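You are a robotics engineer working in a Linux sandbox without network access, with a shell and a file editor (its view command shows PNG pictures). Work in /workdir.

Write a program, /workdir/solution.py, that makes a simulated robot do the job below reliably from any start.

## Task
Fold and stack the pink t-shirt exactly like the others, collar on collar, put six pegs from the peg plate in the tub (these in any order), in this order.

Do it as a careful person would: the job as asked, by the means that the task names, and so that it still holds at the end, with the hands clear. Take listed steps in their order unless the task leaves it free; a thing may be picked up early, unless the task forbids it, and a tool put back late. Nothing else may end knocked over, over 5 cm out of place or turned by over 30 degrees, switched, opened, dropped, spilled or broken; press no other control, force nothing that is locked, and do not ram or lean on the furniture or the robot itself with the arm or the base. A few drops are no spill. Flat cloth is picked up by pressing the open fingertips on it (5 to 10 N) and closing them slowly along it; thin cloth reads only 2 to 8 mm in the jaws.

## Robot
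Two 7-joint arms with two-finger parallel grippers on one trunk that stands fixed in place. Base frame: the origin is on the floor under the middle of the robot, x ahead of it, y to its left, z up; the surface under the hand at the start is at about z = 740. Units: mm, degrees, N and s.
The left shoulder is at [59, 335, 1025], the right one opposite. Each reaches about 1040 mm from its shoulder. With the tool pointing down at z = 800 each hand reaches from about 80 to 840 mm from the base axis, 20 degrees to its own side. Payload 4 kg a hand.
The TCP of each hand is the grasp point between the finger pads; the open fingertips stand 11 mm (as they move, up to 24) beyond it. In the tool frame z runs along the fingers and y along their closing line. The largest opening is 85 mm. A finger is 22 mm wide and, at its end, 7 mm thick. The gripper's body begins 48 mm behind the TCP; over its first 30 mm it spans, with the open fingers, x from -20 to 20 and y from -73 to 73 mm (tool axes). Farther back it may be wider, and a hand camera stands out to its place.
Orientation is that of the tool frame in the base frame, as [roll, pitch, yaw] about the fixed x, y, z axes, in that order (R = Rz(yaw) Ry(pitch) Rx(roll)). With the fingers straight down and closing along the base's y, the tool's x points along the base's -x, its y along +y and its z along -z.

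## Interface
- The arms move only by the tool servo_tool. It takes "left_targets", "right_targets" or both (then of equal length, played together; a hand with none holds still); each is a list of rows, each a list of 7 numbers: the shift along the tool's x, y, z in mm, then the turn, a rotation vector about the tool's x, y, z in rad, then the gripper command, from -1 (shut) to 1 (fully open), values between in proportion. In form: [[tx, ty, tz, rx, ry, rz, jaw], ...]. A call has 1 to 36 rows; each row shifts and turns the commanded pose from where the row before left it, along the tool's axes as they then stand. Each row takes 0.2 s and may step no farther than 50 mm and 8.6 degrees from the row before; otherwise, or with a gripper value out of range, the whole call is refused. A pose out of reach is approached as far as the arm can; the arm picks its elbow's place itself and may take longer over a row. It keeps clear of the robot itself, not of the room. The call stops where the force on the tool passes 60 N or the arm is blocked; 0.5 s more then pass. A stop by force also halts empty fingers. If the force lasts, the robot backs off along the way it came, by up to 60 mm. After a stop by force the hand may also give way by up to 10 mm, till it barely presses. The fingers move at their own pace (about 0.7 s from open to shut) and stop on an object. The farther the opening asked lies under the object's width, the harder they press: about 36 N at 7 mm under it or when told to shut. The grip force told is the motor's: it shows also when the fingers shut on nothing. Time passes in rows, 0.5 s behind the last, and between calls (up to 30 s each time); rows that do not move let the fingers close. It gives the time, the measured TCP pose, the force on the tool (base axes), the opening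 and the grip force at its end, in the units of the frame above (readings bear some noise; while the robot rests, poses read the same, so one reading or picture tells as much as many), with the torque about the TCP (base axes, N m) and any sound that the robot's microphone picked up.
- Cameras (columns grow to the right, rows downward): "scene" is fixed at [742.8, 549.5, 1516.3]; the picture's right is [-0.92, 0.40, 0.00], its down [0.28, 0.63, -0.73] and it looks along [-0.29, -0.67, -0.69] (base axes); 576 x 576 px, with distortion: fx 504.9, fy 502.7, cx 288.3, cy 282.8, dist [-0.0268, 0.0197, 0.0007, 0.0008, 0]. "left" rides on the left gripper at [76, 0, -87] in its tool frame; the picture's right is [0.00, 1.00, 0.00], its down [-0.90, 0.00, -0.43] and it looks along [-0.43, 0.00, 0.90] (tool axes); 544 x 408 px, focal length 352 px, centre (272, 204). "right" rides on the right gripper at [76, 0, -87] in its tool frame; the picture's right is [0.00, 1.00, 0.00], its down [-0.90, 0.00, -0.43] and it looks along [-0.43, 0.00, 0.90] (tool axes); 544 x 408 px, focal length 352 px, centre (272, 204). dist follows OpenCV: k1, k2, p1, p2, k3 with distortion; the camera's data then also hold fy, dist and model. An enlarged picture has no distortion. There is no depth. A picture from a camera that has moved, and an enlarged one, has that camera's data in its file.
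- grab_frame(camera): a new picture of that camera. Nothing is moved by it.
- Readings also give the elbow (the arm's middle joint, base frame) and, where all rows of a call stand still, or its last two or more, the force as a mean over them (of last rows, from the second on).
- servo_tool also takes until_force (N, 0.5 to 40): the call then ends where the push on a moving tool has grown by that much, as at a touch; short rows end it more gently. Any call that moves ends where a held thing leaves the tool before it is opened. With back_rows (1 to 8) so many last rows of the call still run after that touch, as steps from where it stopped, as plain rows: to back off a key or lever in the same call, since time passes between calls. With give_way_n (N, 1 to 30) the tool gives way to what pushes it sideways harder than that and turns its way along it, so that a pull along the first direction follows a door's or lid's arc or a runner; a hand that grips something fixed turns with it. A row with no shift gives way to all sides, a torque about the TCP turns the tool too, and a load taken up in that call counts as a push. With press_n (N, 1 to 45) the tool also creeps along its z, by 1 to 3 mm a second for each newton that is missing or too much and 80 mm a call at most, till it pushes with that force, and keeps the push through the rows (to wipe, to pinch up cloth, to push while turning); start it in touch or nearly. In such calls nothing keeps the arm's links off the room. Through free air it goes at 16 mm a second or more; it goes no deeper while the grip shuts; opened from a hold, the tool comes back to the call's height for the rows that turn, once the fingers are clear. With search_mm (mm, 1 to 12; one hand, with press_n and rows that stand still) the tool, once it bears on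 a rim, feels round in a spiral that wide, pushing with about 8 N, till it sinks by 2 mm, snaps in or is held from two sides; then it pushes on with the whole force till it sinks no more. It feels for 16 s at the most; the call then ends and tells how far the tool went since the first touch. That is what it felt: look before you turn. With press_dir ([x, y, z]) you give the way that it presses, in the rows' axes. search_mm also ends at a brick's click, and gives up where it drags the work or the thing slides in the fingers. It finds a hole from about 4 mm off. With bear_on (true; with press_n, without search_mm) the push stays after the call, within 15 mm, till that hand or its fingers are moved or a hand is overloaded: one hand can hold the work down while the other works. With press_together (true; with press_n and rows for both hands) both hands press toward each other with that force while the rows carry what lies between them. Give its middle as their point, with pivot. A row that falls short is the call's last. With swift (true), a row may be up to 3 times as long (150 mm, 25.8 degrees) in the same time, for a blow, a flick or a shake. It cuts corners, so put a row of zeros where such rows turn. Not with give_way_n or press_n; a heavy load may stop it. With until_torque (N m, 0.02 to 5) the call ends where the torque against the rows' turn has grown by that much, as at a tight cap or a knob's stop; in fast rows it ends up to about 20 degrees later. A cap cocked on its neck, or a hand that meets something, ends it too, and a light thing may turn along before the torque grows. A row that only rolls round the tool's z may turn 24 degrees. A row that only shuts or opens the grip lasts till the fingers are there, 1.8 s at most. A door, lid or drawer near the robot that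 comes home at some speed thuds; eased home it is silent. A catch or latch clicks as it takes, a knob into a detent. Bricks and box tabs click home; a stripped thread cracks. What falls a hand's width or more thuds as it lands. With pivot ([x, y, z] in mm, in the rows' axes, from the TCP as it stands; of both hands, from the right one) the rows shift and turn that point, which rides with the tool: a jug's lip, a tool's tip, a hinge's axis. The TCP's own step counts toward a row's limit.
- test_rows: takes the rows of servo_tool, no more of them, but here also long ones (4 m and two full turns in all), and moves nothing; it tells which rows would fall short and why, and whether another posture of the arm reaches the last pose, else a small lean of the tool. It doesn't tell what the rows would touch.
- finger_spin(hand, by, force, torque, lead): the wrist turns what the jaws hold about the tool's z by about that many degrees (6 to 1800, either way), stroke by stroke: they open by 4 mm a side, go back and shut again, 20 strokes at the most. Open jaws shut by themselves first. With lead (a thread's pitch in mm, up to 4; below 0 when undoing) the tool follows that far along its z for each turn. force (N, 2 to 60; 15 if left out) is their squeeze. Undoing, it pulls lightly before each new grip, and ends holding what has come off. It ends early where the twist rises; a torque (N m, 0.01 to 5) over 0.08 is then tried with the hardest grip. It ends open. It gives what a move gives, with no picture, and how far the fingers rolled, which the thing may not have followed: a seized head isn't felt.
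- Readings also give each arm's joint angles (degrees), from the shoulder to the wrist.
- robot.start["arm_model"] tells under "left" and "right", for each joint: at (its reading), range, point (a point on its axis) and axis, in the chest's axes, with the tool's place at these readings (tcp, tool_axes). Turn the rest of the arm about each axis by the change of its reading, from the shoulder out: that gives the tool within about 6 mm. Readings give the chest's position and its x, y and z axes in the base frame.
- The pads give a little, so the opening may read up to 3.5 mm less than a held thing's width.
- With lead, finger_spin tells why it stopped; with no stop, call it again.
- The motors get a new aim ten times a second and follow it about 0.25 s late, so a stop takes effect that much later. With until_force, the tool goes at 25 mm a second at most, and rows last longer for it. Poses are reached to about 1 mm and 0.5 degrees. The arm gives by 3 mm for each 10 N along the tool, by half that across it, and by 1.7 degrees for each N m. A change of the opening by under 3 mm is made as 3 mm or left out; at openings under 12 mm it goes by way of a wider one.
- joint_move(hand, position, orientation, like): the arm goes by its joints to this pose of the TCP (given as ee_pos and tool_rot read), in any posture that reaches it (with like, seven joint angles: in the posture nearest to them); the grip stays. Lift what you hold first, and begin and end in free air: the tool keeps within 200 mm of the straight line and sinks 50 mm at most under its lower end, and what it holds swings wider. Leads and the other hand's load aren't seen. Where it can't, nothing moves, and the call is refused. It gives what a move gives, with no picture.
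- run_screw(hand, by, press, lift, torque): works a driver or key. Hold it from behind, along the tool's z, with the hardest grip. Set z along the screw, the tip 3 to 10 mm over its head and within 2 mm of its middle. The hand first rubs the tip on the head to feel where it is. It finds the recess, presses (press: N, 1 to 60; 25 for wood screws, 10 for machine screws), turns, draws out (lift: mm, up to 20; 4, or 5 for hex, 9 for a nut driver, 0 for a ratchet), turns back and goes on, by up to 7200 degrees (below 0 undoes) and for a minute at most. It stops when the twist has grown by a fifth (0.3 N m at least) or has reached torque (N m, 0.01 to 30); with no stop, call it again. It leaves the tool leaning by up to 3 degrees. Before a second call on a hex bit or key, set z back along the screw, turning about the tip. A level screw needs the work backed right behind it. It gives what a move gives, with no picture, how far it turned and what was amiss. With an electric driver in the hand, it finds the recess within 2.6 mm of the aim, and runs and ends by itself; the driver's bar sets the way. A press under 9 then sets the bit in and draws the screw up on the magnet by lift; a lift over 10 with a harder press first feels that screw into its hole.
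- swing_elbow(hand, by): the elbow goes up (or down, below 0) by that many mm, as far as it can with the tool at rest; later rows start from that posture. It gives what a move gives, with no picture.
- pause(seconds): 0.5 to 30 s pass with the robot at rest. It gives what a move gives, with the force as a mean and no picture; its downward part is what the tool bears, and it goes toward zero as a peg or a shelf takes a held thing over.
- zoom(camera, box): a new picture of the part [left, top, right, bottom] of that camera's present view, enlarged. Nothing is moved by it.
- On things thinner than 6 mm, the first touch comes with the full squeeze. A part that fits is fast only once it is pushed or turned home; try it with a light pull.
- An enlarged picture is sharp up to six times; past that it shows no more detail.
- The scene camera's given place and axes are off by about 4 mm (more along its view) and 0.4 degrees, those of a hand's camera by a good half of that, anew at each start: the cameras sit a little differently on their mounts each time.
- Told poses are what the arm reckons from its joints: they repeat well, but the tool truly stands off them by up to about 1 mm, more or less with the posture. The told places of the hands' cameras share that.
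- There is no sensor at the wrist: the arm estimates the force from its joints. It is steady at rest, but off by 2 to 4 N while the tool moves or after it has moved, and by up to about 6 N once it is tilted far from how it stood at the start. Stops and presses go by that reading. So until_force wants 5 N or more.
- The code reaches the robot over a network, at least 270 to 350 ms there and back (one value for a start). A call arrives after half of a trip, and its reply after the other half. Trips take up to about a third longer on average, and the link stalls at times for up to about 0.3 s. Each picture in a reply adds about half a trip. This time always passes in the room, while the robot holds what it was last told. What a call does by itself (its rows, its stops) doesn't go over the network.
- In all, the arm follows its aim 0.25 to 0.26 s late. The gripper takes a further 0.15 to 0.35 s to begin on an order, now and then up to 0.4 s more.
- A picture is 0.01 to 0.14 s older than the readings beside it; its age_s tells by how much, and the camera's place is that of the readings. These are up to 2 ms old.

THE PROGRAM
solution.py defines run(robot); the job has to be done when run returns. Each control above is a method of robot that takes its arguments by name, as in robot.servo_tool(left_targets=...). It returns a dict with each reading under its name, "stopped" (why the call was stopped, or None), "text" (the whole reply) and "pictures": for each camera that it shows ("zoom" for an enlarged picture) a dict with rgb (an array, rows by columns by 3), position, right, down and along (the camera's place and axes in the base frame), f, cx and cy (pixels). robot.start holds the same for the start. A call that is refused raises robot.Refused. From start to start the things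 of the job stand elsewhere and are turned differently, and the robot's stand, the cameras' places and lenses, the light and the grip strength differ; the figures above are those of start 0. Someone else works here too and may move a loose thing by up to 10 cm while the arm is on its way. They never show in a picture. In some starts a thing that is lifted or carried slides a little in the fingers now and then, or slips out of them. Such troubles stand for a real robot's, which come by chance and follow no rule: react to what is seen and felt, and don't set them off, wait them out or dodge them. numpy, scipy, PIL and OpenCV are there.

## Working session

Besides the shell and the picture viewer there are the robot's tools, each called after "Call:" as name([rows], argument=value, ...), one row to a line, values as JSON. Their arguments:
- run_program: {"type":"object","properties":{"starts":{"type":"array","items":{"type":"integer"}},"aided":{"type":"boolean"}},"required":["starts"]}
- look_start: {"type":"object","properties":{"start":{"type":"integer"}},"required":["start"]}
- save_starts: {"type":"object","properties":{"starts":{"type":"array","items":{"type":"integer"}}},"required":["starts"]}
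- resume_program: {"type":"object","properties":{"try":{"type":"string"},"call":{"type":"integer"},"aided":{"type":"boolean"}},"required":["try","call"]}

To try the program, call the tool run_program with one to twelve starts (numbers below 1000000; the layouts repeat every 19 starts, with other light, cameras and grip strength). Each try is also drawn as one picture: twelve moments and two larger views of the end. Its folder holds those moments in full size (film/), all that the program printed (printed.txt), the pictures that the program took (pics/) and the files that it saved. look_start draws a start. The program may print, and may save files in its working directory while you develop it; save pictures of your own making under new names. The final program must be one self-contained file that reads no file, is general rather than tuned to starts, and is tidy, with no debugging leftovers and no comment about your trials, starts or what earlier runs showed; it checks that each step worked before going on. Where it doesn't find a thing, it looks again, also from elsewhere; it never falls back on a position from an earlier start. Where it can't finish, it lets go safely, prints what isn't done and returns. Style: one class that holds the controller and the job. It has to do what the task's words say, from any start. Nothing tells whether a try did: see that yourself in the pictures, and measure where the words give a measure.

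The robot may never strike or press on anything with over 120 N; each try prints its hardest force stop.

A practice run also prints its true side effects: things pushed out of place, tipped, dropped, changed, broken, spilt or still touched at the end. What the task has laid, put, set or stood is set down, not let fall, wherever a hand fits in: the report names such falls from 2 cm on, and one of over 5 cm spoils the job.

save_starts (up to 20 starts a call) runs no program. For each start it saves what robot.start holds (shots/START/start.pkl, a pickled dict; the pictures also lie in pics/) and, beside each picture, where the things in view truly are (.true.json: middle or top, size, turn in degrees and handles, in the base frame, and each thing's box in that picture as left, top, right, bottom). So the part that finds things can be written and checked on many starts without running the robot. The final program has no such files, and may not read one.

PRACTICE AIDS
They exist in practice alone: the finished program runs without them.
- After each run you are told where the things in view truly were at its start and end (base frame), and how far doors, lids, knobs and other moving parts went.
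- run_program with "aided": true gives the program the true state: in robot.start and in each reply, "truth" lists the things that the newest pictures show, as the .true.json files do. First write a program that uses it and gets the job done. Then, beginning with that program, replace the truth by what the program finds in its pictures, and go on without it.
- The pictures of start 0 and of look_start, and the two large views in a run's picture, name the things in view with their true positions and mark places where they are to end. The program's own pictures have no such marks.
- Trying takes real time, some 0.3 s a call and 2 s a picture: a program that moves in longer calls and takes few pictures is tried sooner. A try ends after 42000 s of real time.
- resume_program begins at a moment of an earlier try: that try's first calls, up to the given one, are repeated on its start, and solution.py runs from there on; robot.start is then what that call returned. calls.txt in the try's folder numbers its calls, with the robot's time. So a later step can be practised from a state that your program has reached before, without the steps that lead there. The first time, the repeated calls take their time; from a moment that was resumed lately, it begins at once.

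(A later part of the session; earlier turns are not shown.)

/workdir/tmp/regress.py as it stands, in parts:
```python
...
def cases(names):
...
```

View /workdir/tmp/v.png

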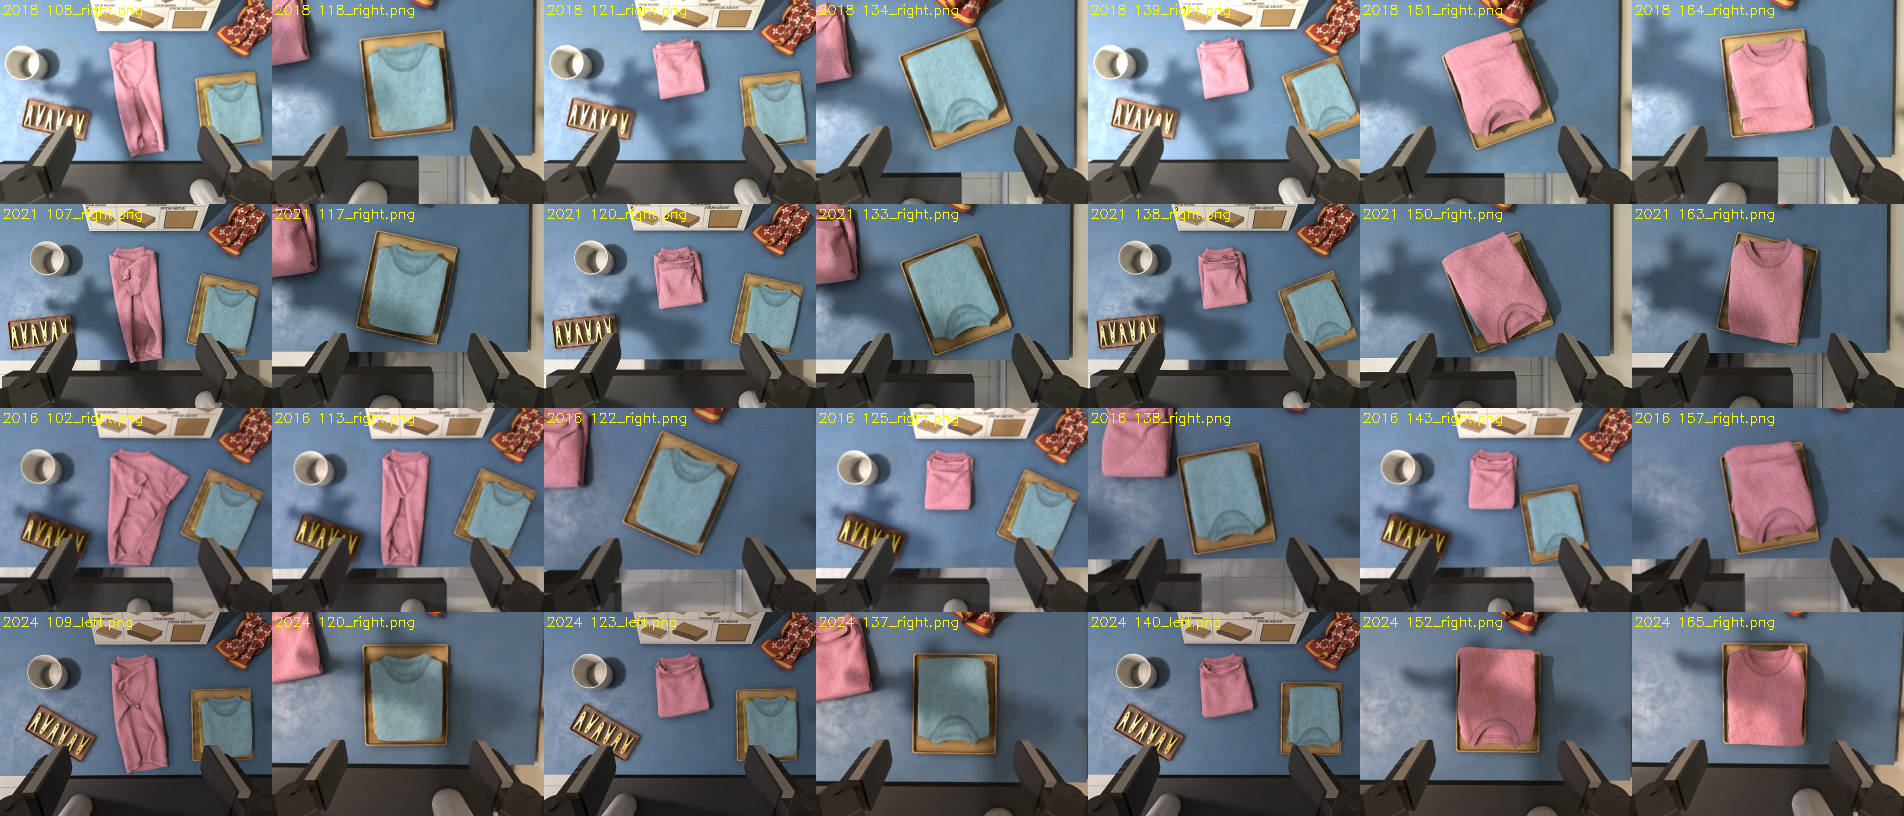

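```bash
cd /workdir && sed -n 110,520p solution.py
```

```text
    return bearing(place(frame, way) - frame[:2])


def resample(ring, step):
    ring = np.vstack([ring, ring[:1]])
    way = np.r_[0, np.cumsum(norm(np.diff(ring, axis=0)))]
    at = np.arange(0, way[-1], step)
    return np.c_[np.interp(at, way, ring[:, 0]), np.interp(at, way, ring[:, 1])]


def area(ring):
    return cv2.contourArea(ring.astype(np.float32))


def middle(ring):
    moments = cv2.moments(ring.astype(np.float32))
    return np.array([moments["m10"], moments["m01"]]) / moments["m00"]


def box(ring):
    """The smallest rectangle round a ring: middle, width, length and bearing of the length."""
    centre, (a, b), angle = cv2.minAreaRect(ring.astype(np.float32))
    return np.array(centre), min(a, b), max(a, b), angle if a > b else angle + 90


def corner(ring, way, among=slice(None)):
    """The ring's farthest point along `way`, and the unit vector from there into the ring."""
    tip = ring[among][np.argmax(ring[among] @ way)]
    inward = ring[norm(ring - tip) < 35].mean(0) - tip
    return tip, inward / max(norm(inward), 1e-6)


def register(model, ring, frame):
    """Moves the frame till its model points lie on the ring. Also gives each point's distance from it."""
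    tree = cKDTree(ring)
    for scale in (15.0, 3.0):
        fit = least_squares(lambda d: tree.query(place(frame + d - 100, model))[0], np.full(3, 100.0),
                            loss="cauchy", f_scale=scale, diff_step=0.004, x_scale=[1, 1, 0.3], max_nfev=25)
        frame = frame + fit.x - 100
    return frame, tree.query(place(frame, model))[0]


SHIRT = resample(np.vstack([HALF_SHIRT, HALF_SHIRT[::-1] * [-1, 1]]), 8.0)
COLLAR = SHIRT[(np.abs(SHIRT[:, 0]) < 72) & (SHIRT[:, 1] < 40)]
TRAY = resample(np.array([(-1, -1), (1, -1), (1, 1), (-1, 1)]) * TRAY_HALF, 6.0)


def fit_shirt(ring):
    """The frame of a flat shirt with this outline, and the misfit of each point of its model."""
    tree = cKDTree(ring)
    frames = [np.r_[middle(ring) - middle(SHIRT)[1] * unit(turn), turn] for turn in range(0, 360, 10)]
    frames.sort(key=lambda frame: np.minimum(tree.query(place(frame, SHIRT))[0], 40).mean())
    return min((register(SHIRT, ring, frame) for frame in frames[:2]), key=lambda fit: np.minimum(fit[1], 40).mean())


def fit_collar(ring, frame):
    """The middle of the collar on an outline, sought near the origin of a shirt's frame."""
    return place(register(COLLAR, ring, frame)[0], (0, 10))


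def tab(outline):
    """How far anything sticks out from the two sides of a folded shirt's outline (u, v)."""
    levels = np.arange(outline[:, 1].min() + 25, outline[:, 1].max() - 35, 4)
    sides = np.array([[(side * outline[np.abs(outline[:, 1] - v) < 3, 0]).max() for v in levels] for side in (1, -1)])
    sides = np.pad(sides, ((0, 0), (14, 14)), mode="edge")
    return (sides - ndimage.grey_opening(sides, (1, 23))).max()


# ---------------------------------------------------------------- pictures

def ground(picture, pixels, z):
    """Where the rays through these pixels (column, row) meet the level z."""
    flat = (np.asarray(pixels, float) + 0.5 - [picture["cx"], picture["cy"]]) / picture["f"]
    rays = flat[:, :1] * picture["right"] + flat[:, 1:] * picture["down"] + picture["along"]
    eye = np.asarray(picture["position"], float)
    return eye[:2] + rays[:, :2] * ((z - eye[2]) / np.minimum(rays[:, 2], -0.05))[:, None]


def sample(picture, layer, points, z):
    """The values of a per-pixel layer at a grid of places (x, y) on the level z; 0 outside the picture."""
    rays = np.dstack([points, np.full(points.shape[:2], z)]) - picture["position"]
    scale = picture["f"] / np.maximum(rays @ picture["along"], 1e-3)
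    columns = np.clip(rays @ picture["right"] * scale + picture["cx"] - 0.5, -9, 9999).astype(np.float32)
    rows = np.clip(rays @ picture["down"] * scale + picture["cy"] - 0.5, -9, 9999).astype(np.float32)
    return cv2.remap(layer.astype(np.float32), columns, rows, cv2.INTER_LINEAR)


def colours(picture):
    """Masks of the colours that matter, with the camera's cast judged from the blue table."""
    rgb = cv2.GaussianBlur(picture["rgb"].astype(np.float32), (0, 0), 0.7)
    red, green, blue = np.moveaxis(np.log(rgb + 4), -1, 0)
    warm, purple = red - blue, red + blue - 2 * green
    if (warm < -0.25).mean() > 0.05:
        purple = purple - np.clip(np.median(purple[warm < -0.25]), -0.12, 0.06)
    lit = rgb.max(-1) > 45
    pale = np.clip((np.log(259) - green) / 0.42, 0.12, 1)  # in glare the red is cut off, and pink looks that much paler
    masks = {
        "table": (warm < -0.15) & (np.abs(purple) < 0.085),
        "pink": (purple > 0.28 * pale) & (red - green < 0.95) & (red - green > 0.16 * pale) & (blue - green > -0.12),
        "cyan": (warm < -0.06) & (purple < -0.075) & lit,
        "brown": (warm > 0.3) & (purple < 0.28),
        "yellow": (warm > 0.2) & (purple < -0.05 - 0.3 * warm) & lit,
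        "white": (warm > -0.13) & (warm < 0.45) & (np.abs(purple) < 0.13) & (rgb.max(-1) > 70),
    }
    return {name: mask if name == "yellow" else ndimage.binary_opening(mask) for name, mask in masks.items()}


def outlines(picture, mask, z):
    """The blobs of a mask as (outline on the level z, whether it is wholly in the picture), largest first."""
    found = []
    for pixels in cv2.findContours(mask.astype(np.uint8), cv2.RETR_EXTERNAL, cv2.CHAIN_APPROX_NONE)[0]:
        if cv2.contourArea(pixels) >= 40:
            pixels = pixels[:, 0]
            whole = pixels.min() > 2 and (pixels.max(0) < np.array(mask.shape[::-1]) - 3).all()
            smooth = ndimage.gaussian_filter1d(pixels.astype(float), 1.2, axis=0, mode="wrap")
            found.append((resample(ground(picture, smooth, z), 1.0), bool(whole)))
    return sorted(found, key=lambda blob: -area(blob[0]))


def find_pink(picture, z):
    """The pink shirt's outline on the level z, or None."""
    blobs = outlines(picture, colours(picture)["pink"], z)
    return blobs[0][0] if blobs and area(blobs[0][0]) > 6000 else None


def shows_front(picture, frame):
    """Whether the dark seam of the low front neckline runs across a flat shirt."""
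    u, v = np.meshgrid(np.arange(-40, 41, 2.0), np.arange(35, 90.0))
    shade = np.log(picture["rgb"][..., 1] + 4.0)
    arcs = [sample(picture, shade, place(frame, np.dstack([u + shift, v - 0.0135 * u ** 2])), TABLE + 6) for shift in range(-10, 11, 5)]
    valleys = ndimage.gaussian_filter(np.array(arcs), (0, 4, 2), order=(0, 2, 0), mode="nearest")
    return np.percentile(valleys[:, 17:42], 25, axis=2).max() > 0.001


def find_pile(picture):
    """The frame of the top shirt (its middle, with v toward the collar), and whether all of it is in view."""
    cyan = colours(picture)["cyan"]
    for ring, whole in outlines(picture, cyan, PILE_TOP - 5):
        centre, _, length, along = box(ring)
        if area(ring) < 9000 or length > 1.25 * PILE_LENGTH:
            continue
        grid = np.stack(np.meshgrid(np.arange(-60, 61, 2.0), np.arange(25, 96, 2.0)), -1)
        shade = cv2.GaussianBlur(np.log(picture["rgb"][..., 1] + 4.0), (0, 0), 1.0)
        creases = []
        for end in (grid, -grid):
            points = place(np.r_[centre, along], end)
            inside = ndimage.binary_erosion(sample(picture, cyan, points, PILE_TOP) > 0.5, iterations=6, border_value=1)
            lines = np.abs(ndimage.gaussian_laplace(sample(picture, shade, points, PILE_TOP), 2.0))
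            creases.append((lines * inside).sum() / (inside.sum() + 1))
        frame = np.r_[centre, wrap(along + (180 if creases[1] > creases[0] else 0))]
        return frame, whole and area(ring) > 0.75 * PILE_WIDTH * PILE_LENGTH
    return None, False


def find_tray(picture, guess):
    """The frame of the tray under a shirt, turned by less than a quarter from `guess`. Its collar end shows best."""
    masks = colours(picture)
    laden = ndimage.binary_closing(masks["brown"] | masks["cyan"] | masks["yellow"] | masks["pink"], iterations=2)
    for ring, _ in outlines(picture, laden, TABLE + 10):
        if cv2.pointPolygonTest(ring.astype(np.float32), tuple(guess[:2]), False) > 0:
            fits = [register(TRAY, ring, guess + (0, 0, turn)) for turn in range(-80, 81, 20)]
            frame = min(fits, key=lambda fit: np.minimum(fit[1], 20).mean())[0]
            frame[2] = guess[2] + wrap(frame[2] - guess[2], 180)
            frame, misfit = register(TRAY[TRAY[:, 1] > 0], ring, frame)
            if np.median(misfit) < 3:
                return frame
    return None


def find_tub(picture):
    """The middle of the tub's rim: a circle that is white just inside and not just outside."""
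    steps = np.arange(-600, 601, 2.0)
    grid = np.stack(np.meshgrid(steps, steps, indexing="ij"), -1) + np.asarray(picture["position"][:2])
    white = sample(picture, colours(picture)["white"], grid, TUB_RIM)
    radii = 2 * np.hypot(*np.mgrid[-36:37, -36:37]) - TUB_RADIUS
    inner, outer = (radii > -7) & (radii < 0), (radii > 1) & (radii < 8)
    score = cv2.filter2D(white, -1, (inner / inner.sum() - outer / outer.sum()).astype(np.float32))
    best = np.unravel_index(np.argmax(score), score.shape)
    if score[best] < 0.53:
        return None
    return grid[(score > 0.9 * score[best]) & (norm(grid - grid[best]) < 12)].mean(0)


def strips(ring):
    """Pegs that touch make one blob. This cuts its outline into parts as wide as one peg."""
    centre, width, length, along = box(ring)
    if length > 100:
        width, along = length, along + 90
    count = max(round(width / 29), 1)
    index = np.clip((local(np.r_[centre, along], ring)[:, 0] / width + 0.5) * count, 0, count - 1).astype(int)
    return [ring[index == k] for k in np.unique(index)]


def find_pegs(picture, row=(np.inf, np.inf)):
    """Yellow things of a peg's size that stand out from what is round them, each as a frame with v along it.

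    Near `row`, where pegs are known to lie, a larger blob is taken for several of them."""
    _, green, blue = np.moveaxis(picture["rgb"] + 4.0, -1, 0)
    level, pegs = PEG_FOOT + 0.6 * PEG_HEIGHT, []
    blobs = [blob for blob, whole in outlines(picture, colours(picture)["yellow"], level) if whole]
    for ring in chain(*(strips(blob) if norm(blob.mean(0) - row) < 200 else [blob] for blob in blobs)):
        hull = resample(cv2.convexHull(ring.astype(np.float32))[:, 0].astype(float), 1.0)
        if len(hull) < 130 or area(hull) < 400:
            continue
        moments = cv2.moments(hull.astype(np.float32))
        frame = np.r_[middle(hull), bearing((moments["mu20"] - moments["mu02"], 2 * moments["mu11"])) / 2]
        shape = local(frame, hull)
        width, length = np.ptp(shape, axis=0)
        inside, around = (sample(picture, green - blue / 2, place(frame, shape * scale)[None], level)
                          for scale in (0.6, (1 + 10 / width, 1.2)))
        vivid = np.percentile(sample(picture, green / blue, ring[None], level), 75) > 1.5
        if 62 < length < 92 and 11 < width < 38 and vivid and np.percentile(around, 60) < 0.66 * np.percentile(inside, 75):
            pegs.append(np.r_[place(frame, (0, shape[:, 1].min() + length / 2)), frame[2]])
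    return pegs


# ---------------------------------------------------------------- poses
# A pose is (x, y, z of the TCP, azimuth of the tool's x, lean x, lean y, opening). The lean tells by how
# many degrees, and to which side, the fingers point away from straight down.

def tool_axes(poses):
    c, s = np.cos(np.radians(poses[..., 3])), np.sin(np.radians(poses[..., 3]))
    zero = np.zeros_like(c)
    upright = np.stack([c, s, zero, s, -c, zero, zero, zero, zero - 1], -1).reshape(*c.shape, 3, 3)
    return Rotation.from_rotvec(np.stack([poses[..., 5], -poses[..., 4], zero], -1), degrees=True).as_matrix() @ upright


def poses_at(points, az, leans, opening, offsets):
    """The poses that put the tool's points `offsets` at `points`, one for each lean."""
    poses = np.zeros((len(leans), 7))
    poses[:, 3], poses[:, 4:6], poses[:, 6] = az, leans, opening
    poses[:, :3] = points - (tool_axes(poses) @ np.asarray(offsets, float)[..., None])[..., 0]
    return poses


def strain(hand, poses):
    """How far (mm or degrees) poses lie outside the arm's comfortable range; 0 inside."""
    fingers = tool_axes(poses)[..., 2]
    arm = poses[..., :3] - WRIST_TO_TCP * fingers - SHOULDER[hand]
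    span = np.clip(norm(arm), 266, 712)[..., None]
    line = arm / norm(arm)[..., None]
    up = [0, 0, 1] - line[..., 2:] * line
    along = (span ** 2 + FOREARM ** 2 - UPPER_ARM ** 2) / (2 * span)
    forearm = (along * line - np.sqrt(FOREARM ** 2 - along ** 2) * up / (norm(up)[..., None] + 1e-9)) / FOREARM
    bend = np.degrees(np.arccos(np.clip((forearm * fingers).sum(-1), -1, 1)))
    from_other_arm = norm((arm + SHOULDER[hand] - SHOULDER[OTHER[hand]])[..., :2])
    cramped = np.maximum(110 - arm[..., 0], 0) + np.maximum(180 - from_other_arm, 0)
    return np.abs(norm(arm) - span[..., 0]) + np.maximum(bend - 106, 0) + cramped


def carried(poses, points):
    """Where points of the tool frame are, for each pose."""
    return poses[:, None, :3] + np.einsum("nij,kj->nki", tool_axes(poses), np.asarray(points, float))


def gaps(left, right):
    """The room between the two hands, for each pair of poses."""
    centres, radii = HAND_BALLS[:, :3], HAND_BALLS[:, 3]
    apart = norm(carried(left, centres)[:, None, :, None] - carried(right, centres)[None, :, None])
    return (apart - radii - radii[:, None]).min((2, 3))


def outward(hand, point):
    """The bearing from a hand's shoulder to a point."""
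    return bearing(np.asarray(point[:2]) - SHOULDER[hand][:2])


def finger_length(opening):
    """How far the fingertips stand beyond the TCP."""
    return TCP_TO_TIP - 57.15 * (1 - np.sqrt(1 - (opening / 114.3 - 0.103) ** 2))


def hand_bulk(opening):
    """Points of the tool frame on the outside of the fingers, the gripper's body and the camera."""
    knuckles, body = opening / 2 + 30, opening / 8 + 63
    sections = ((11, opening / 2 + 8, finger_length(opening)), (14, knuckles, -22), (17, (knuckles + body) / 2, -35),
                (20, body, -48), (20, body, -64))
    gripper = [(x * deep, y * wide, z) for x in (-1, 1) for y in np.linspace(-1, 1, 5) for deep, wide, z in sections]
    return gripper + [(x, y, -80) for x in (-38, 60, 100) for y in (-30, 0, 30)]


def shifted(pose, by=(0, 0, 0), opening=None):
    return np.r_[pose[:3] + by, pose[3:6], pose[6] if opening is None else opening]


def servo_rows(path):
    """The rows for servo_tool that lead from each pose of a path to the next."""
    rows = []
    for a, b in zip(path, path[1:]):
        axes = tool_axes(a)
        turn = Rotation.from_matrix(axes.T @ tool_axes(b)).as_rotvec()
        rows.append(np.r_[axes.T @ (b[:3] - a[:3]), turn, np.clip(b[6] / 42.5 - 1, -1, 1)].tolist())
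    return rows


def clearance(free):
    """For each cell of a map, how far it lies inside the free part (below 0: outside)."""
    return MAP_CELL * (ndimage.distance_transform_edt(free) - ndimage.distance_transform_edt(~free))


LEANS = np.stack(np.meshgrid(np.arange(-100, 101, 4.0), np.arange(-100, 101, 4.0)), -1).reshape(-1, 2)


class Job:
    """Controls the two arms and does the job."""

    def __init__(self, robot):
        self.robot = robot
        self.now = robot.start
        self.aim = {}  # the pose that each hand was last told to take
        for hand in HANDS:
            roll = self.now[hand + "_joint angles"][6]
            self.aim[hand] = self.measured(hand, outward(hand, self.now[hand + "_ee_pos"]) - SIDE[hand] * roll)
        self.margin = 20  # how far a hand that pinches cloth keeps from tall things
        self.cells = MAP_ORIGIN + MAP_CELL * np.stack(np.mgrid[:MAP_SHAPE[0], :MAP_SHAPE[1]], -1)
        self.bare = np.zeros(MAP_SHAPE, bool)
        self.low = np.zeros(MAP_SHAPE, bool)
        self.views = []
        # From the map: the table's cells, front edge and right end, and the room at each cell for cloth, fingertips and hands.
        self.table = self.front = self.wall = self.room = self.tip_room = self.hand_room = None
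        # Frames: where the flat shirt should lie, where it does lie, the pile, and its tray.
        self.plan = self.frame = self.pile = self.tray = None
        self.ring = None  # the pink shirt's outline as last seen
        self.tub = np.full(2, np.inf)  # the middle of the tub's rim as last seen
        self.folder = None  # the hand that folds the sides
        self.setbacks = 0  # how many steps in a row broke off while the shirt was being spread

    @staticmethod
    def retry(step, look):
        """Does a step; after a miss, looks and tries again."""
        for _ in range(2):
            try:
                return step()
            except Miss:
                look()
        return step()

    # ------------------------------------------------------------ moving

    def measured(self, hand, near_az):
        """The pose that the hand reads, its azimuth within half a turn of `near_az`."""
        axes = Rotation.from_euler("xyz", self.now[hand + "_tool_rot"], degrees=True).as_matrix()
        fingers = axes[:, 2]
        lean = unit(bearing(fingers)) * bearing((-fingers[2], norm(fingers[:2])))
        upright = Rotation.from_rotvec([-lean[1], lean[0], 0.0], degrees=True).as_matrix() @ axes
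        az = near_az + wrap(bearing(upright[:, 0]) - near_az)
        return np.r_[self.now[hand + "_ee_pos"], az, lean, self.now[hand + "_opening"]]

    def tip(self, hand):
        return self.aim[hand][:3] + TCP_TO_TIP * tool_axes(self.aim[hand])[:, 2]

    def pose(self, hand, point, az=None, opening=None, lean=(0, 0), offset=(0, 0, TCP_TO_TIP), shun=()):
        """The pose with the fingertips at a point, as near to the wished lean as the arm allows.

        `shun` holds the bearings toward which the lean had better not give way."""
        az = self.aim[hand][3] if az is None else az
        opening = self.aim[hand][6] if opening is None else opening
        options = poses_at(point, az, LEANS + lean, opening, offset)
        cost = 20 * strain(hand, options) + norm(LEANS) + 1e3 * (norm(LEANS + lean) > 105)
        cost += sum(3 * np.maximum(LEANS @ unit(way), 0) for way in shun)
        return options[np.argmin(cost)]

    def raised(self, hand, pose, height):
        """A pose that much higher, leaning more if the arm needs it."""
        return self.pose(hand, pose[:3] + (0, 0, height), pose[3], pose[6], pose[4:6], (0, 0, 0))

    def best_hand(self, *points):
        """The hand that reaches all the points with the least lean."""
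        def effort(hand):
            return max(norm(self.pose(hand, point)[4:6]) + 0.01 * norm(point - SHOULDER[hand]) for point in map(np.array, points))
        return min(HANDS, key=effort)

    def move(self, routes, step=48.0, resumes=8, **options):
        """Takes the hands through their waypoints together; a waypoint is a pose or (pose, step).

        Returns False if the touch asked for in the options ended the move."""
        routes = {hand: route if isinstance(route, list) else [route] for hand, route in routes.items()}
        paths = {hand: [self.aim[hand]] for hand in routes}
        for k in range(max(map(len, routes.values()))):
            goals, count = {}, 1
            for hand, route in routes.items():
                goal = route[min(k, len(route) - 1)]
                goals[hand], pace = goal if isinstance(goal, tuple) else (goal, step)
                change = goals[hand] - paths[hand][-1]
                turn = abs(change[3]) + norm(change[4:6])
                count = max(count, norm(change[:3]) / pace, turn / 8)
            for hand, goal in goals.items():
                part = np.linspace(paths[hand][-1], goal, int(np.ceil(count - 1e-6)) + 1)[1:]
                part[:, 6] = goal[6]
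                paths[hand].extend(part)
        count = len(paths[next(iter(paths))]) - 1
        for first in range(0, count, 36):
            parts = {hand: np.array(path[first:first + 37]) for hand, path in paths.items()}
            rows = {hand + "_targets": servo_rows(part) for hand, part in parts.items()}
            self.now = self.robot.servo_tool(**rows, **options)
            stopped = self.now["stopped"] or ""
            cut = re.search(r"row (\d+)", stopped + "".join(str(text) for key, text in self.now.items() if "out of reach" in key))
            done = min(first + (int(cut[1]) if cut else 36), count)
            for hand, path in paths.items():
                self.aim[hand] = path[done].copy()
                if stopped or cut:
                    self.aim[hand][:6] = self.measured(hand, path[done][3])[:6]
            if not (stopped or cut):
                continue
            unloaded = max(norm(self.now[hand + "_contact_force"]) for hand in paths) < 8
            if stopped and "held thing" not in stopped and not (unloaded and "blocked;" in stopped):
                if "until_force" in options:
                    return False
                raise Mishap("the arm met something")
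            if not resumes or not stopped and any(norm(self.aim[hand][:3] - path[done][:3]) > 30 for hand, path in paths.items()):
                raise Mishap("a place was out of reach")
```

```bash
cd /workdir && sed -n 520,935p solution.py
```

```text
                raise Mishap("a place was out of reach")
            return self.move({hand: path[done + (not stopped):] for hand, path in paths.items()}, step, resumes - 1, **options)
        return True

    def swing(self, hand, pose):
        """Goes to a pose by the joints, into the posture with the elbow up and the wrist unwound."""
        axes = tool_axes(pose)
        out = outward(hand, pose[:3] - WRIST_TO_TCP * axes[:, 2])
        like = [-SIDE[hand] * out, 15, 0, 80, 0, 80, float(np.clip(-SIDE[hand] * (pose[3] - out), -170, 170))]
        try:
            self.now = self.robot.joint_move(hand=hand, position=pose[:3].tolist(), like=like,
                                             orientation=Rotation.from_matrix(axes).as_euler("xyz", degrees=True).tolist())
            self.aim[hand][:6] = self.measured(hand, pose[3])[:6] if self.now["stopped"] else pose[:6]
        except self.robot.Refused:
            self.move({hand: pose})

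    def straighten(self, hand):
        """Over many moves the elbow sinks to one side and the wrist may flip over, which uses up the joints' range."""
        joints, pose = self.now[hand + "_joint angles"], self.aim[hand].copy()
        if abs(joints[4]) > 90:  # a flipped wrist rolls back without a wide swing only while it is nearly straight
            ahead = np.r_[600, SHOULDER[hand][1], 1150, 0, 50, 0, pose[6]]
            with suppress(Mishap):
                self.move({hand: ahead}, resumes=0)
            self.swing(hand, ahead)
        if max(abs(joints[2]), abs(joints[4])) > 35:
            self.swing(hand, pose)

    def parked(self, hand, clear_of):
        """A pose high up on the hand's own side, well away from a place."""
        y = SIDE[hand] * max(260, SIDE[hand] * clear_of[1] + 500)
        return self.pose(hand, (440, y, 1130), 0, 85, (20, 0))

    def alone(self, hand, pose, place_of_work):
        """Takes one empty hand to a pose and the other out of its way."""
        other = OTHER[hand]
        goals = {hand: pose, other: self.parked(other, place_of_work)}
        with suppress(Mishap):
            self.move({each: self.raised(each, aim, np.clip(920 - aim[2], 0, 200)) for each, aim in self.aim.items()}, resumes=0)
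        try:
            self.move(goals)
        except Mishap:
            for each in (other, hand):
                self.swing(each, goals[each])
                self.aim[each][6] = goals[each][6]
        for each in HANDS:
            self.straighten(each)

    # ------------------------------------------------------------ looking

    def picture(self, hand):
        return self.robot.grab_frame(camera=hand)["pictures"][hand]

    def view(self, hand, point, distance, opening=85):
        """Looks down on a point, which comes to lie a little above the open fingers in the picture."""
        sight = np.array([76.0, 0.0, -87.0]) + distance * np.array([-0.35, 0.0, 0.937])
        self.alone(hand, self.pose(hand, point, 0, opening, (25, 0), sight), point)
        return self.picture(hand)

    def mind_tub(self, picture):
        """The tub's shaded wall has the table's colour, so the map alone would let a hand come too near it."""
        seen = find_tub(picture)
        if seen is not None:
            self.tub = seen

    def chart(self, picture):
        """Enters in the map where a picture shows bare table, and where nothing but flat wooden things."""
        masks = colours(picture)
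        self.views.append(picture)
        self.mind_tub(picture)
        self.bare |= sample(picture, masks["table"], self.cells, TABLE) > 0.5
        self.low |= sample(picture, masks["table"] | masks["brown"], self.cells, TABLE) > 0.5
        labels, _ = ndimage.label(ndimage.binary_opening(self.bare, iterations=2))
        if not labels.any():
            raise Mishap("the table was not found")
        self.table = labels == 1 + np.argmax(np.bincount(labels.ravel())[1:])
        widths = self.table.sum(1)
        edge = np.argmax(widths > 0.3 * widths.max())
        self.table[:edge] = False  # bluish patches of the floor may hang on to the table's front edge
        self.front, self.wall = self.cells[edge, 0, 0], self.cells[self.table][:, 1].min()
        before = self.cells[..., 0] < self.front + 22
        self.room = clearance(self.table)
        self.tip_room = clearance(self.table | before)
        self.hand_room = clearance(ndimage.binary_closing(self.low, iterations=2) | before)

    @staticmethod
    def lookup(layer, points):
        cells = np.clip(np.rint((points[..., :2] - MAP_ORIGIN) / MAP_CELL).astype(int), 0, np.array(MAP_SHAPE) - 1)
        return layer[cells[..., 0], cells[..., 1]]

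    def sweep(self):
        """Pictures from high up all along the table, keeping well inside the part of it seen so far."""
        for hand, way in (("right", -1), ("left", 1)):
            y = 250.0 * way
            for _ in range(4):
                self.alone(hand, self.pose(hand, (490, y, 1290), 0, 85, (37, 0)), (490, y))
                picture = self.picture(hand)
                self.chart(picture)
                yield picture
                farther = min(way * y + 300, (way * self.cells[self.table][:, 1]).max() - 280, 760)
                if farther < way * y + 80:
                    break
                y = way * farther

    def search(self, find, what, pictures=None):
        """What `find` makes of the first picture that shows the thing; if none at hand does, new ones are taken."""
        for picture in chain(pictures or self.views[::-1], self.sweep()):
            found = find(picture)
            if found is not None:
                return found
        raise Mishap(f"{what} was not found")

    # ------------------------------------------------------------ the lie of the table

    def survey(self):
        """Finds the pile and the free stretch of table where the shirt can be spread."""
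        for hand, y in (("left", 400), ("right", -200)):
            self.swing(hand, self.pose(hand, (494, y, 1290), 0, 85, (37, 0)))
        for hand in HANDS:
            self.chart(self.picture(hand))
        self.see_pile()
        self.chart(self.views.pop())
        self.plan_spread()
        for opening in (0, 85):
            self.chart(self.view_patch(opening))
        self.plan_spread()

    def see_pile(self):
        guess, turned = self.pile, 0 if self.pile is None else self.pile[2]
        for _ in range(4):
            if guess is None:
                guess = self.search(lambda picture: find_pile(picture)[0], "the pile")
            point = np.r_[guess[:2], PILE_TOP]
            self.views.append(self.view(self.best_hand(point), point, 440))
            found, whole = find_pile(self.views[-1])
            if found is not None:
                found[2] = turned + wrap(found[2] - turned)
            tray = find_tray(self.views[-1], found) if whole and norm(found[:2] - guess[:2]) < 50 else None
            if tray is not None:
                self.pile, self.tray = found, tray
                return
            if found is None:
                self.views.clear()
            guess = found
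        raise Mishap("the pile was not found")

    def plan_spread(self):
        """Chooses the frame for the flat shirt: collar away, clear of other things and in reach of both hands."""
        inside = np.stack(np.meshgrid([-100, -35, 35, 100], np.arange(60, 400, 65)), -1).reshape(-1, 2)
        model = np.minimum(np.vstack([SHIRT[::2], inside]), [999, SHIRT_LENGTH - 10])
        necks = self.cells[::2, ::2][self.room[::2, ::2] > 0]
        options = []
        for turn in range(-16, 17, 4):
            spread = necks[:, None] + place(np.array([0, 0, 180 + turn]), model)
            cost = (np.maximum(25 - self.lookup(self.room, spread), 0) ** 2).mean(1) + 0.3 * abs(turn)
            cost += 0.05 * np.maximum(60 - self.lookup(self.room, spread[:, np.abs(model[:, 0]) > 150]).min(1), 0)
            for hand in HANDS:
                far = necks + place(np.array([0, 0, 180 + turn]), (SIDE[hand] * 142, 0))
                cost += 0.25 * np.maximum(norm(far - SHOULDER[hand][:2]) - 930, 0)
            options.append((cost.min(), np.r_[necks[np.argmin(cost)], 180 + turn]))
        self.plan = min(options, key=lambda option: option[0])[1]
        self.folder = self.best_hand(*(self.spot(u, v) for u in (-150, 150) for v in (100, 400)))

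    def spot(self, u, v, height=0):
        return np.r_[place(self.plan, (u, v)), TABLE + height]

    def view_patch(self, opening=85):
        return self.view(self.folder, self.spot(0, 190), 680, opening)

    def see_shirt(self):
        patch = self.view_patch()
        self.mind_tub(patch)
        self.ring = self.search(lambda picture: find_pink(picture, TABLE + 6), "the pink shirt", [patch])

    # ------------------------------------------------------------ handling cloth

    def touch_poses(self, hand, spot, inward, turn, opening=40, level=TABLE, slack=30, deepest=42, centred=False):
        """The best poses whose fingertips stand on a spot and close along the bearing `inward`, and their costs.

        The spot moves inward and the closing line turns as far as reach, nearby things and a later `turn` demand.
        Leaning fingers touch with one edge: that edge comes on the spot, or their middle if `centred`."""
        insets = [inset for inset in (0, 6, 12, 20, 30, 42) if inset <= deepest]
        offs, tilts = np.arange(-slack, slack + 1, 10), np.r_[-32:25:8, 30:55:6]
        inset, off, side, tilt = (a.ravel() for a in np.meshgrid(insets, offs, [-90, 90], tilts))
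        out = outward(hand, spot)
        az = out + wrap(inward + off + side - out)
        edges = np.c_[-9 * np.clip(tilt / 16, -1, 1), 0 * az, np.full(len(az), finger_length(opening))]
        points = np.c_[spot + inset[:, None] * unit(inward) + centred * edges[:, :1] * unit(az), np.full(len(az), level)]
        poses = poses_at(points, az, tilt[:, None] * unit(az), opening, edges)
        bulk = carried(poses, hand_bulk(opening))
        room = np.minimum(self.lookup(self.hand_room, bulk), norm(bulk[..., :2] - self.tub) - TUB_RADIUS + 7)
        scrape = (np.maximum(10 - self.lookup(self.tip_room, bulk), 0) * (bulk[..., 2] < TABLE + 25)
                  + np.maximum(self.margin - room, 0) * (bulk[..., 2] < TUB_RIM + 8)).max(1)
        twist = np.maximum(np.abs(az - out), np.abs(az + turn - out))
        cost = (10 * strain(hand, poses) + 6 * scrape + inset + 0.8 * np.abs(off) + 0.5 * np.abs(tilt) - 0.01 * tilt
                + 0.1 * twist + 10 * np.maximum(twist - 145, 0))
        best = np.argsort(cost)[:250]
        return poses[best], cost[best]

    def pinch(self, grips, opening=40, level=TABLE, bias=1.0, **limits):
        """Pinches up cloth; a grip is (spot, bearing into the cloth, turn to follow).

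        With a bias of 1 the inner finger stays where it is, so the cloth beyond it is not dragged."""
        poses, costs = zip(*(self.touch_poses(hand, *grip, opening, level, **limits) for hand, grip in grips.items()))
        total = costs[0] if len(grips) == 1 else costs[0][:, None] + costs[1] + 5 * np.maximum(28 - gaps(*poses), 0)
        best = np.unravel_index(np.argmin(total), total.shape)
        touch = {hand: options[index] for hand, options, index in zip(grips, poses, best)}
        self.move({hand: [self.raised(hand, pose, 170), shifted(pose, (0, 0, 85))] for hand, pose in touch.items()})
        above = (0, 0, 30 if level > TABLE else 22)
        if not self.move({hand: shifted(pose, above) for hand, pose in touch.items()}, until_force=20):
            self.move({hand: shifted(pose, (0, 0, 120)) for hand, pose in touch.items()})
            self.margin += 10
            raise Miss("something stands in the hand's way")
        routes = {}
        for hand, pose in touch.items():
            _, across, fingers = tool_axes(pose).T
            across = across * np.sign(across[:2] @ unit(grips[hand][1]))
            pressed = shifted(pose, (0, 0, -3))
            routes[hand] = [(pressed, 10), pressed]
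            for gap in [*np.arange(opening - 14, 0, -14), 0, 0, 0]:
                rise = fingers * (finger_length(opening) - finger_length(gap))
                routes[hand].append(shifted(pressed, rise + across * bias * (opening - max(gap, 4)) / 2, gap))
        self.move(routes)
        self.confirm_grip(grips)

    def holders(self):
        return [hand for hand in HANDS if self.aim[hand][6] < 15 and self.now[hand + "_opening"] > EMPTY]

    def confirm_grip(self, hands):
        for _ in range(3):
            if max(self.now[hand + "_opening"] for hand in hands) > 11:
                self.now = self.robot.pause(seconds=0.7)
        if min(self.now[hand + "_opening"] for hand in hands) < EMPTY:
            self.let_go({hand: np.zeros(2) for hand in hands})
            raise Miss("the fingers caught nothing")

    def let_go(self, ways, opening=40, stroke=(6, 14)):
        """Opens the hands and draws them off, each its own way, first by a stroke (out, up) over the cloth.

        They yield as they open, so that the finger on the cloth's side pushes no pleat into it."""
        routes = {}
        for hand, way in ways.items():
            way = np.r_[way, 0]
            start = shifted(self.aim[hand], way * 0.4 * (opening - 4), opening)
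            end = shifted(start, way * stroke[0] + (0, 0, stroke[1]))
            routes[hand] = [start, start, (end, 14), self.raised(hand, shifted(end, way * 6), 50)]
        with suppress(Mishap):
            self.move(routes, resumes=2)

    def release(self):
        """After a mishap: lowers whatever the hands still hold till it rests, and lets go."""
        down = {hand: self.pose(hand, np.r_[self.tip(hand)[:2], TABLE + 15], lean=self.aim[hand][4:6])
                for hand in self.holders() if self.tip(hand)[2] > TABLE + 40}
        if down:
            with suppress(Mishap):
                self.move(down, until_force=8)
        self.let_go({hand: np.zeros(2) for hand in HANDS}, opening=30)

    def arc(self, hand, target, turn, lean, rise, count=7):
        """Waypoints that carry held cloth over to a target, as a page is turned."""
        start, aim, route = self.tip(hand), self.aim[hand], []
        for part in np.arange(1, count + 1) / count:
            way = 0.35 * (1 - np.cos(np.pi * part)) + 0.3 * part
            point = start + (target - start) * way + (0, 0, rise * norm(target - start) * np.sin(np.pi * part))
            route.append(self.pose(hand, point, aim[3] + turn * way, 0, (1 - way) * aim[4:6] + way * lean))
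        return route

    def lay_with_both(self, turns, way, spans, shift=(0, 0)):
        """Lifts what both hands hold, spreads it as far as it gives, and lays it down toward the robot."""
        ahead = -unit(self.plan[2])
        azimuths = {hand: self.aim[hand][3] + turns[hand] for hand in HANDS}

        def poses(span, v, height, lean):
            points = {hand: self.spot(SIDE[hand] * span / 2 + shift[0], v + shift[1], height) for hand in HANDS}
            return {hand: self.pose(hand, points[hand], azimuths[hand], 0, lean * ahead) for hand in HANDS}

        def apart():
            return norm(self.tip("left") - self.tip("right"))

        def pull():
            return np.subtract(self.now["right_contact_force"], self.now["left_contact_force"])[:2] @ unit(self.plan[2] - 90) / 2

        widest = spans[0]
        lifted = poses(min(apart(), widest), *way[0])
        self.move({hand: [shifted(self.aim[hand], (0, 0, 60)), lifted[hand]] for hand in HANDS})
        if not self.move(poses(widest, *way[0]), 10, until_force=8) or pull() > 3:
            widest = apart() - 2 * pull()
        holders = self.holders()
        if not holders:
            raise Mishap("the shirt slipped out of both hands")
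        if len(holders) == 1:  # laid down the middle, the shirt stays in reach of both hands
            widest = 0
        stations = [poses(min(span, widest), *point) for span, point in zip(spans, way)]
        self.move({hand: [station[hand] for station in stations] for hand in holders}, 45)
        self.let_go({hand: unit(heading(self.plan, (SIDE[hand], 1))) for hand in holders})

    # ------------------------------------------------------------ spreading the shirt

    def draw_out_heap(self):
        """Takes the heap by its crown and trails it over the table, which leaves the sleeves at its tail."""
        def find_heap(picture):
            ring = find_pink(picture, TABLE + 25)
            return None if ring is None else middle(ring)

        centre = self.search(find_heap, "the pink shirt")
        hand = self.best_hand(np.r_[centre, TABLE + 65], self.spot(0, 40, 50))
        for _ in range(3):
            seen = find_heap(self.view(hand, np.r_[centre, TABLE + 25], 450))
            if seen is None:
                raise Miss("the pink shirt is not where it was")
            centre, off = seen, norm(seen - centre)
            if off < 40:
                break
        az = 21
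        crown = self.pose(hand, np.r_[centre + 14 * unit(az), HEAP_TOP - 46], az, 85, 35 * unit(az))
        approach = [shifted(crown, (-50, -15, 120)), shifted(crown, (-30, -10, 50))]
        self.move({hand: [*approach, (crown, 30), shifted(crown, opening=0)]})
        self.confirm_grip([hand])
        self.trail(hand, self.plan[2] - 270)

    def trail(self, hand, az):
        """Lifts what one hand holds, turns it, and lays it down away from the robot."""
        lifted = self.pose(hand, np.r_[self.tip(hand)[:2] - (58, 5), TABLE + 370], lean=self.aim[hand][4:6])
        self.move({hand: [shifted(self.aim[hand], (-15, 0, 60)), lifted]})
        self.confirm_grip([hand])
        reach = [norm(self.spot(0, 250) - SHOULDER[each]) for each in HANDS]
        u = np.clip(0.1 * (reach[0] - reach[1]), -45, 45)
        self.move({hand: self.pose(hand, self.spot(u, 315, 340), az)})
        self.move({hand: [self.pose(hand, self.spot(u, v, height)) for v, height in ((315, 246), (175, 136), (35, 46))]})
        self.let_go({hand: np.zeros(2)}, opening=70)

    def turn_round(self):
        """Takes a flat shirt below its middle and trails it the other way round."""
        self.pinch({self.folder: (place(self.frame, (0, 300)), self.frame[2], 0)}, bias=0, slack=10)
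        az = self.aim[self.folder][3]
        self.trail(self.folder, az - np.copysign(180, az - outward(self.folder, self.tip(self.folder))))

    def corners(self, ways):
        """For each hand, the corner in its reach that lies farthest along that hand's way."""
        found = {}
        for hand, (out, down) in zip(HANDS, ways):
            reach = norm(self.ring - SHOULDER[hand][:2])
            near = reach < max(PINCH_REACH, reach.min() + 20)
            found[hand] = corner(self.ring, unit(heading(self.plan, (SIDE[hand] * out, down))), near)
        return found

    def span(self, ways):
        """The two corners' distance, and how far the outline strays from the line between them."""
        left, right = (tip for tip, _ in self.corners(ways).values())
        return norm(left - right), cKDTree(self.ring).query(np.linspace(left, right, 20))[0].max()

    def spread(self, ways, lay=SLEEVE_LAY):
        """Hangs the shirt from two corners. Held by its sleeves, it comes to lie with its hem at the far end."""
        grips = {hand: (tip + 16 * inward, bearing(inward), 0) for hand, (tip, inward) in self.corners(ways).items()}
        self.pinch(grips, bias=0.5, slack=70)
        short = [np.clip(norm(self.spot(SIDE[hand] * 140, 90)[:2] - SHOULDER[hand][:2]) - 865, 0, 45) for hand in HANDS]
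        shift = (0.7 * (short[0] - short[1]), max(short))
        self.lay_with_both(dict.fromkeys(HANDS, 0), lay, [400, 400, 400, 400, 340, 290], shift)

    def untangle(self, attempt):
        """Spreads a shirt that lies anyhow. Each lay makes one more of its corners flop out sideways or trail behind."""
        holds, width = sorted(CROSSED_CORNERS, key=self.span, reverse=True), self.span(SIDE_TIPS)[0]
        holds.insert(0 if width > 420 or width < 260 and attempt % 2 == 0 else 2, SIDE_TIPS)
        self.spread(holds[self.setbacks % len(holds)], SHORT_LAY)

    def turn_over_by_hem(self):
        turns = {hand: -90 * SIDE[hand] for hand in HANDS}
        self.pinch({hand: (tip + 16 * inward, heading(self.plan, (-SIDE[hand], 1)), turns[hand])
                    for hand, (tip, inward) in self.corners(FAR_CORNERS).items()}, bias=0.5)
        self.lay_with_both(turns, HEM_LAY, [SHIRT_WIDTH - 40] * len(HEM_LAY))

    def lay_anew(self, step, *arguments):
        """Does a step that lays the shirt down anew, and looks how it lies then, even if the step broke off."""
        try:
            self.retry(lambda: step(*arguments), self.see_shirt)
            self.setbacks = 0
        except Mishap:
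            self.release()
            self.setbacks += 1
        self.see_shirt()

    def flatten(self):
        """Lays the shirt out again and again till it lies flat on its front, collar at the far end."""
        body, collar, allowed = np.abs(SHIRT[:, 0]) < SHIRT_WIDTH / 2 + 1, SHIRT[:, 1] < 20, 11
        for attempt in range(40):
            self.frame, misfit = fit_shirt(self.ring)
            nearer, askew = local(self.plan, self.frame[:2])[1], abs(wrap(self.frame[2] - self.plan[2]))
            hem, bow = self.span(FAR_CORNERS)
            if misfit.mean() > 24 or askew > 30:
                if -52 < hem - SHIRT_WIDTH < 15 and bow < 25 and not self.setbacks:
                    self.lay_anew(self.turn_over_by_hem)
                else:
                    self.lay_anew(self.untangle, attempt)
            elif shows_front(self.picture(self.folder), self.frame):
                self.lay_anew(self.turn_round)
                self.lay_anew(self.spread, NEAR_CORNERS)
            elif max(misfit[body].mean(), misfit[collar].mean(), 0.45 * nearer, 0.55 * askew) > allowed:
                self.lay_anew(self.spread, SLEEVE_TIPS)
                allowed *= 1.3
            else:
                return
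        raise Mishap("the shirt would not lie flat")

    # ------------------------------------------------------------ folding

    def track(self, still):
        """Looks again and moves the shirt's frame with the part of the outline that should be unchanged."""
        before = local(self.frame, self.ring[::6])
        self.see_shirt()
        frame, _ = register(before[still(*before.T)], self.ring, self.frame)
        self.frame = frame

    def edge(self, side, v):
        """How far out the outline lies on one side at a level v."""
        outline = local(self.frame, self.ring)
        level = np.abs(outline[:, 1] - v) < 15
        return (side * outline[level, 0]).max() if level.any() else 0.0
```

```bash
cd /workdir && python3 - <<'E'
import pickle
S=pickle.load(open('tmp/stacks.pkl','rb')); print(len(S),list(S)[:80]); k=list(S)[0]; print([type(x) for x in S[k][0]])
C=pickle.load(open('tmp/cases.pkl','rb')); print(len(C),C[0].keys())
E
for r in runs/0[34]*_start* ; do n=$(ls $r/pics 2>/dev/null | wc -l); [ $n -gt 10 ] && echo -n "${r#runs/}:$n "; done; grep -l stacks.pkl tmp/*.py
```

```text
51 ['025_266', '025_268', '025_272', '025_276', '025_277', '025_281', '025_289', '025_291', '025_293', '025_296', '025_297', '025_302', '028_307', '028_309', '028_310', '028_311', '028_313', '028_315', '028_316', '028_321', '028_322', '028_329', '028_334', '038_1717', '038_4768', '038_14774', '038_19016', '038_58904', '038_97851', '038_228022', '038_380225', '038_503513', '038_633337', '041_406', '041_407', '041_408', '041_411', '041_412', '041_414', '047_401', '047_406', '047_429', '047_1000', '047_1009', '047_1015', '047_1018', '047_1026', '047_1041', '047_1051', '047_1054', '047_1071']
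[<class 'dict'>, <class 'numpy.ndarray'>, <class 'NoneType'>]
61 dict_keys(['name', 'pk', 'frame', 'fin', 'pile', 'at'])
038_start14774:86 038_start1717:74 038_start19016:76 038_start228022:74 038_start380225:76 038_start4768:74 038_start503513:76 038_start58904:74 038_start633337:74 038_start779071:74 038_start893006:32 038_start97851:80 039_start400:42 039_start401:34 039_start402:38 039_start403:24 039_start404:40 039_start405:34 039_start409:38 039_start410:32 039_start415:30 039_start424:52 039_start429:50 039_start893006:32 040_start893006:76 041_start401:78 041_start402:60 041_start406:58 041_start407:108 041_start408:50 041_start409:32 041_start411:86 041_start412:48 041_start413:34 041_start414:50 041_start429:50 041_start448:76 047_start1000:76 047_start1009:76 047_start1015:78 047_start1018:92 047_start1026:88 047_start1041:76 047_start1051:96 047_start1054:78 047_start1071:76 047_start401:76 047_start406:76 047_start429:90 048_start1018:20 049_start1011:176 049_start1013:220 049_start1018:128 049_start1021:78 049_start1041:78 049_start1047:168 049_start1048:78 049_start1051:90 049_start1065:82 049_start1094:130 tmp/gates2.py
tmp/stacks.py
```

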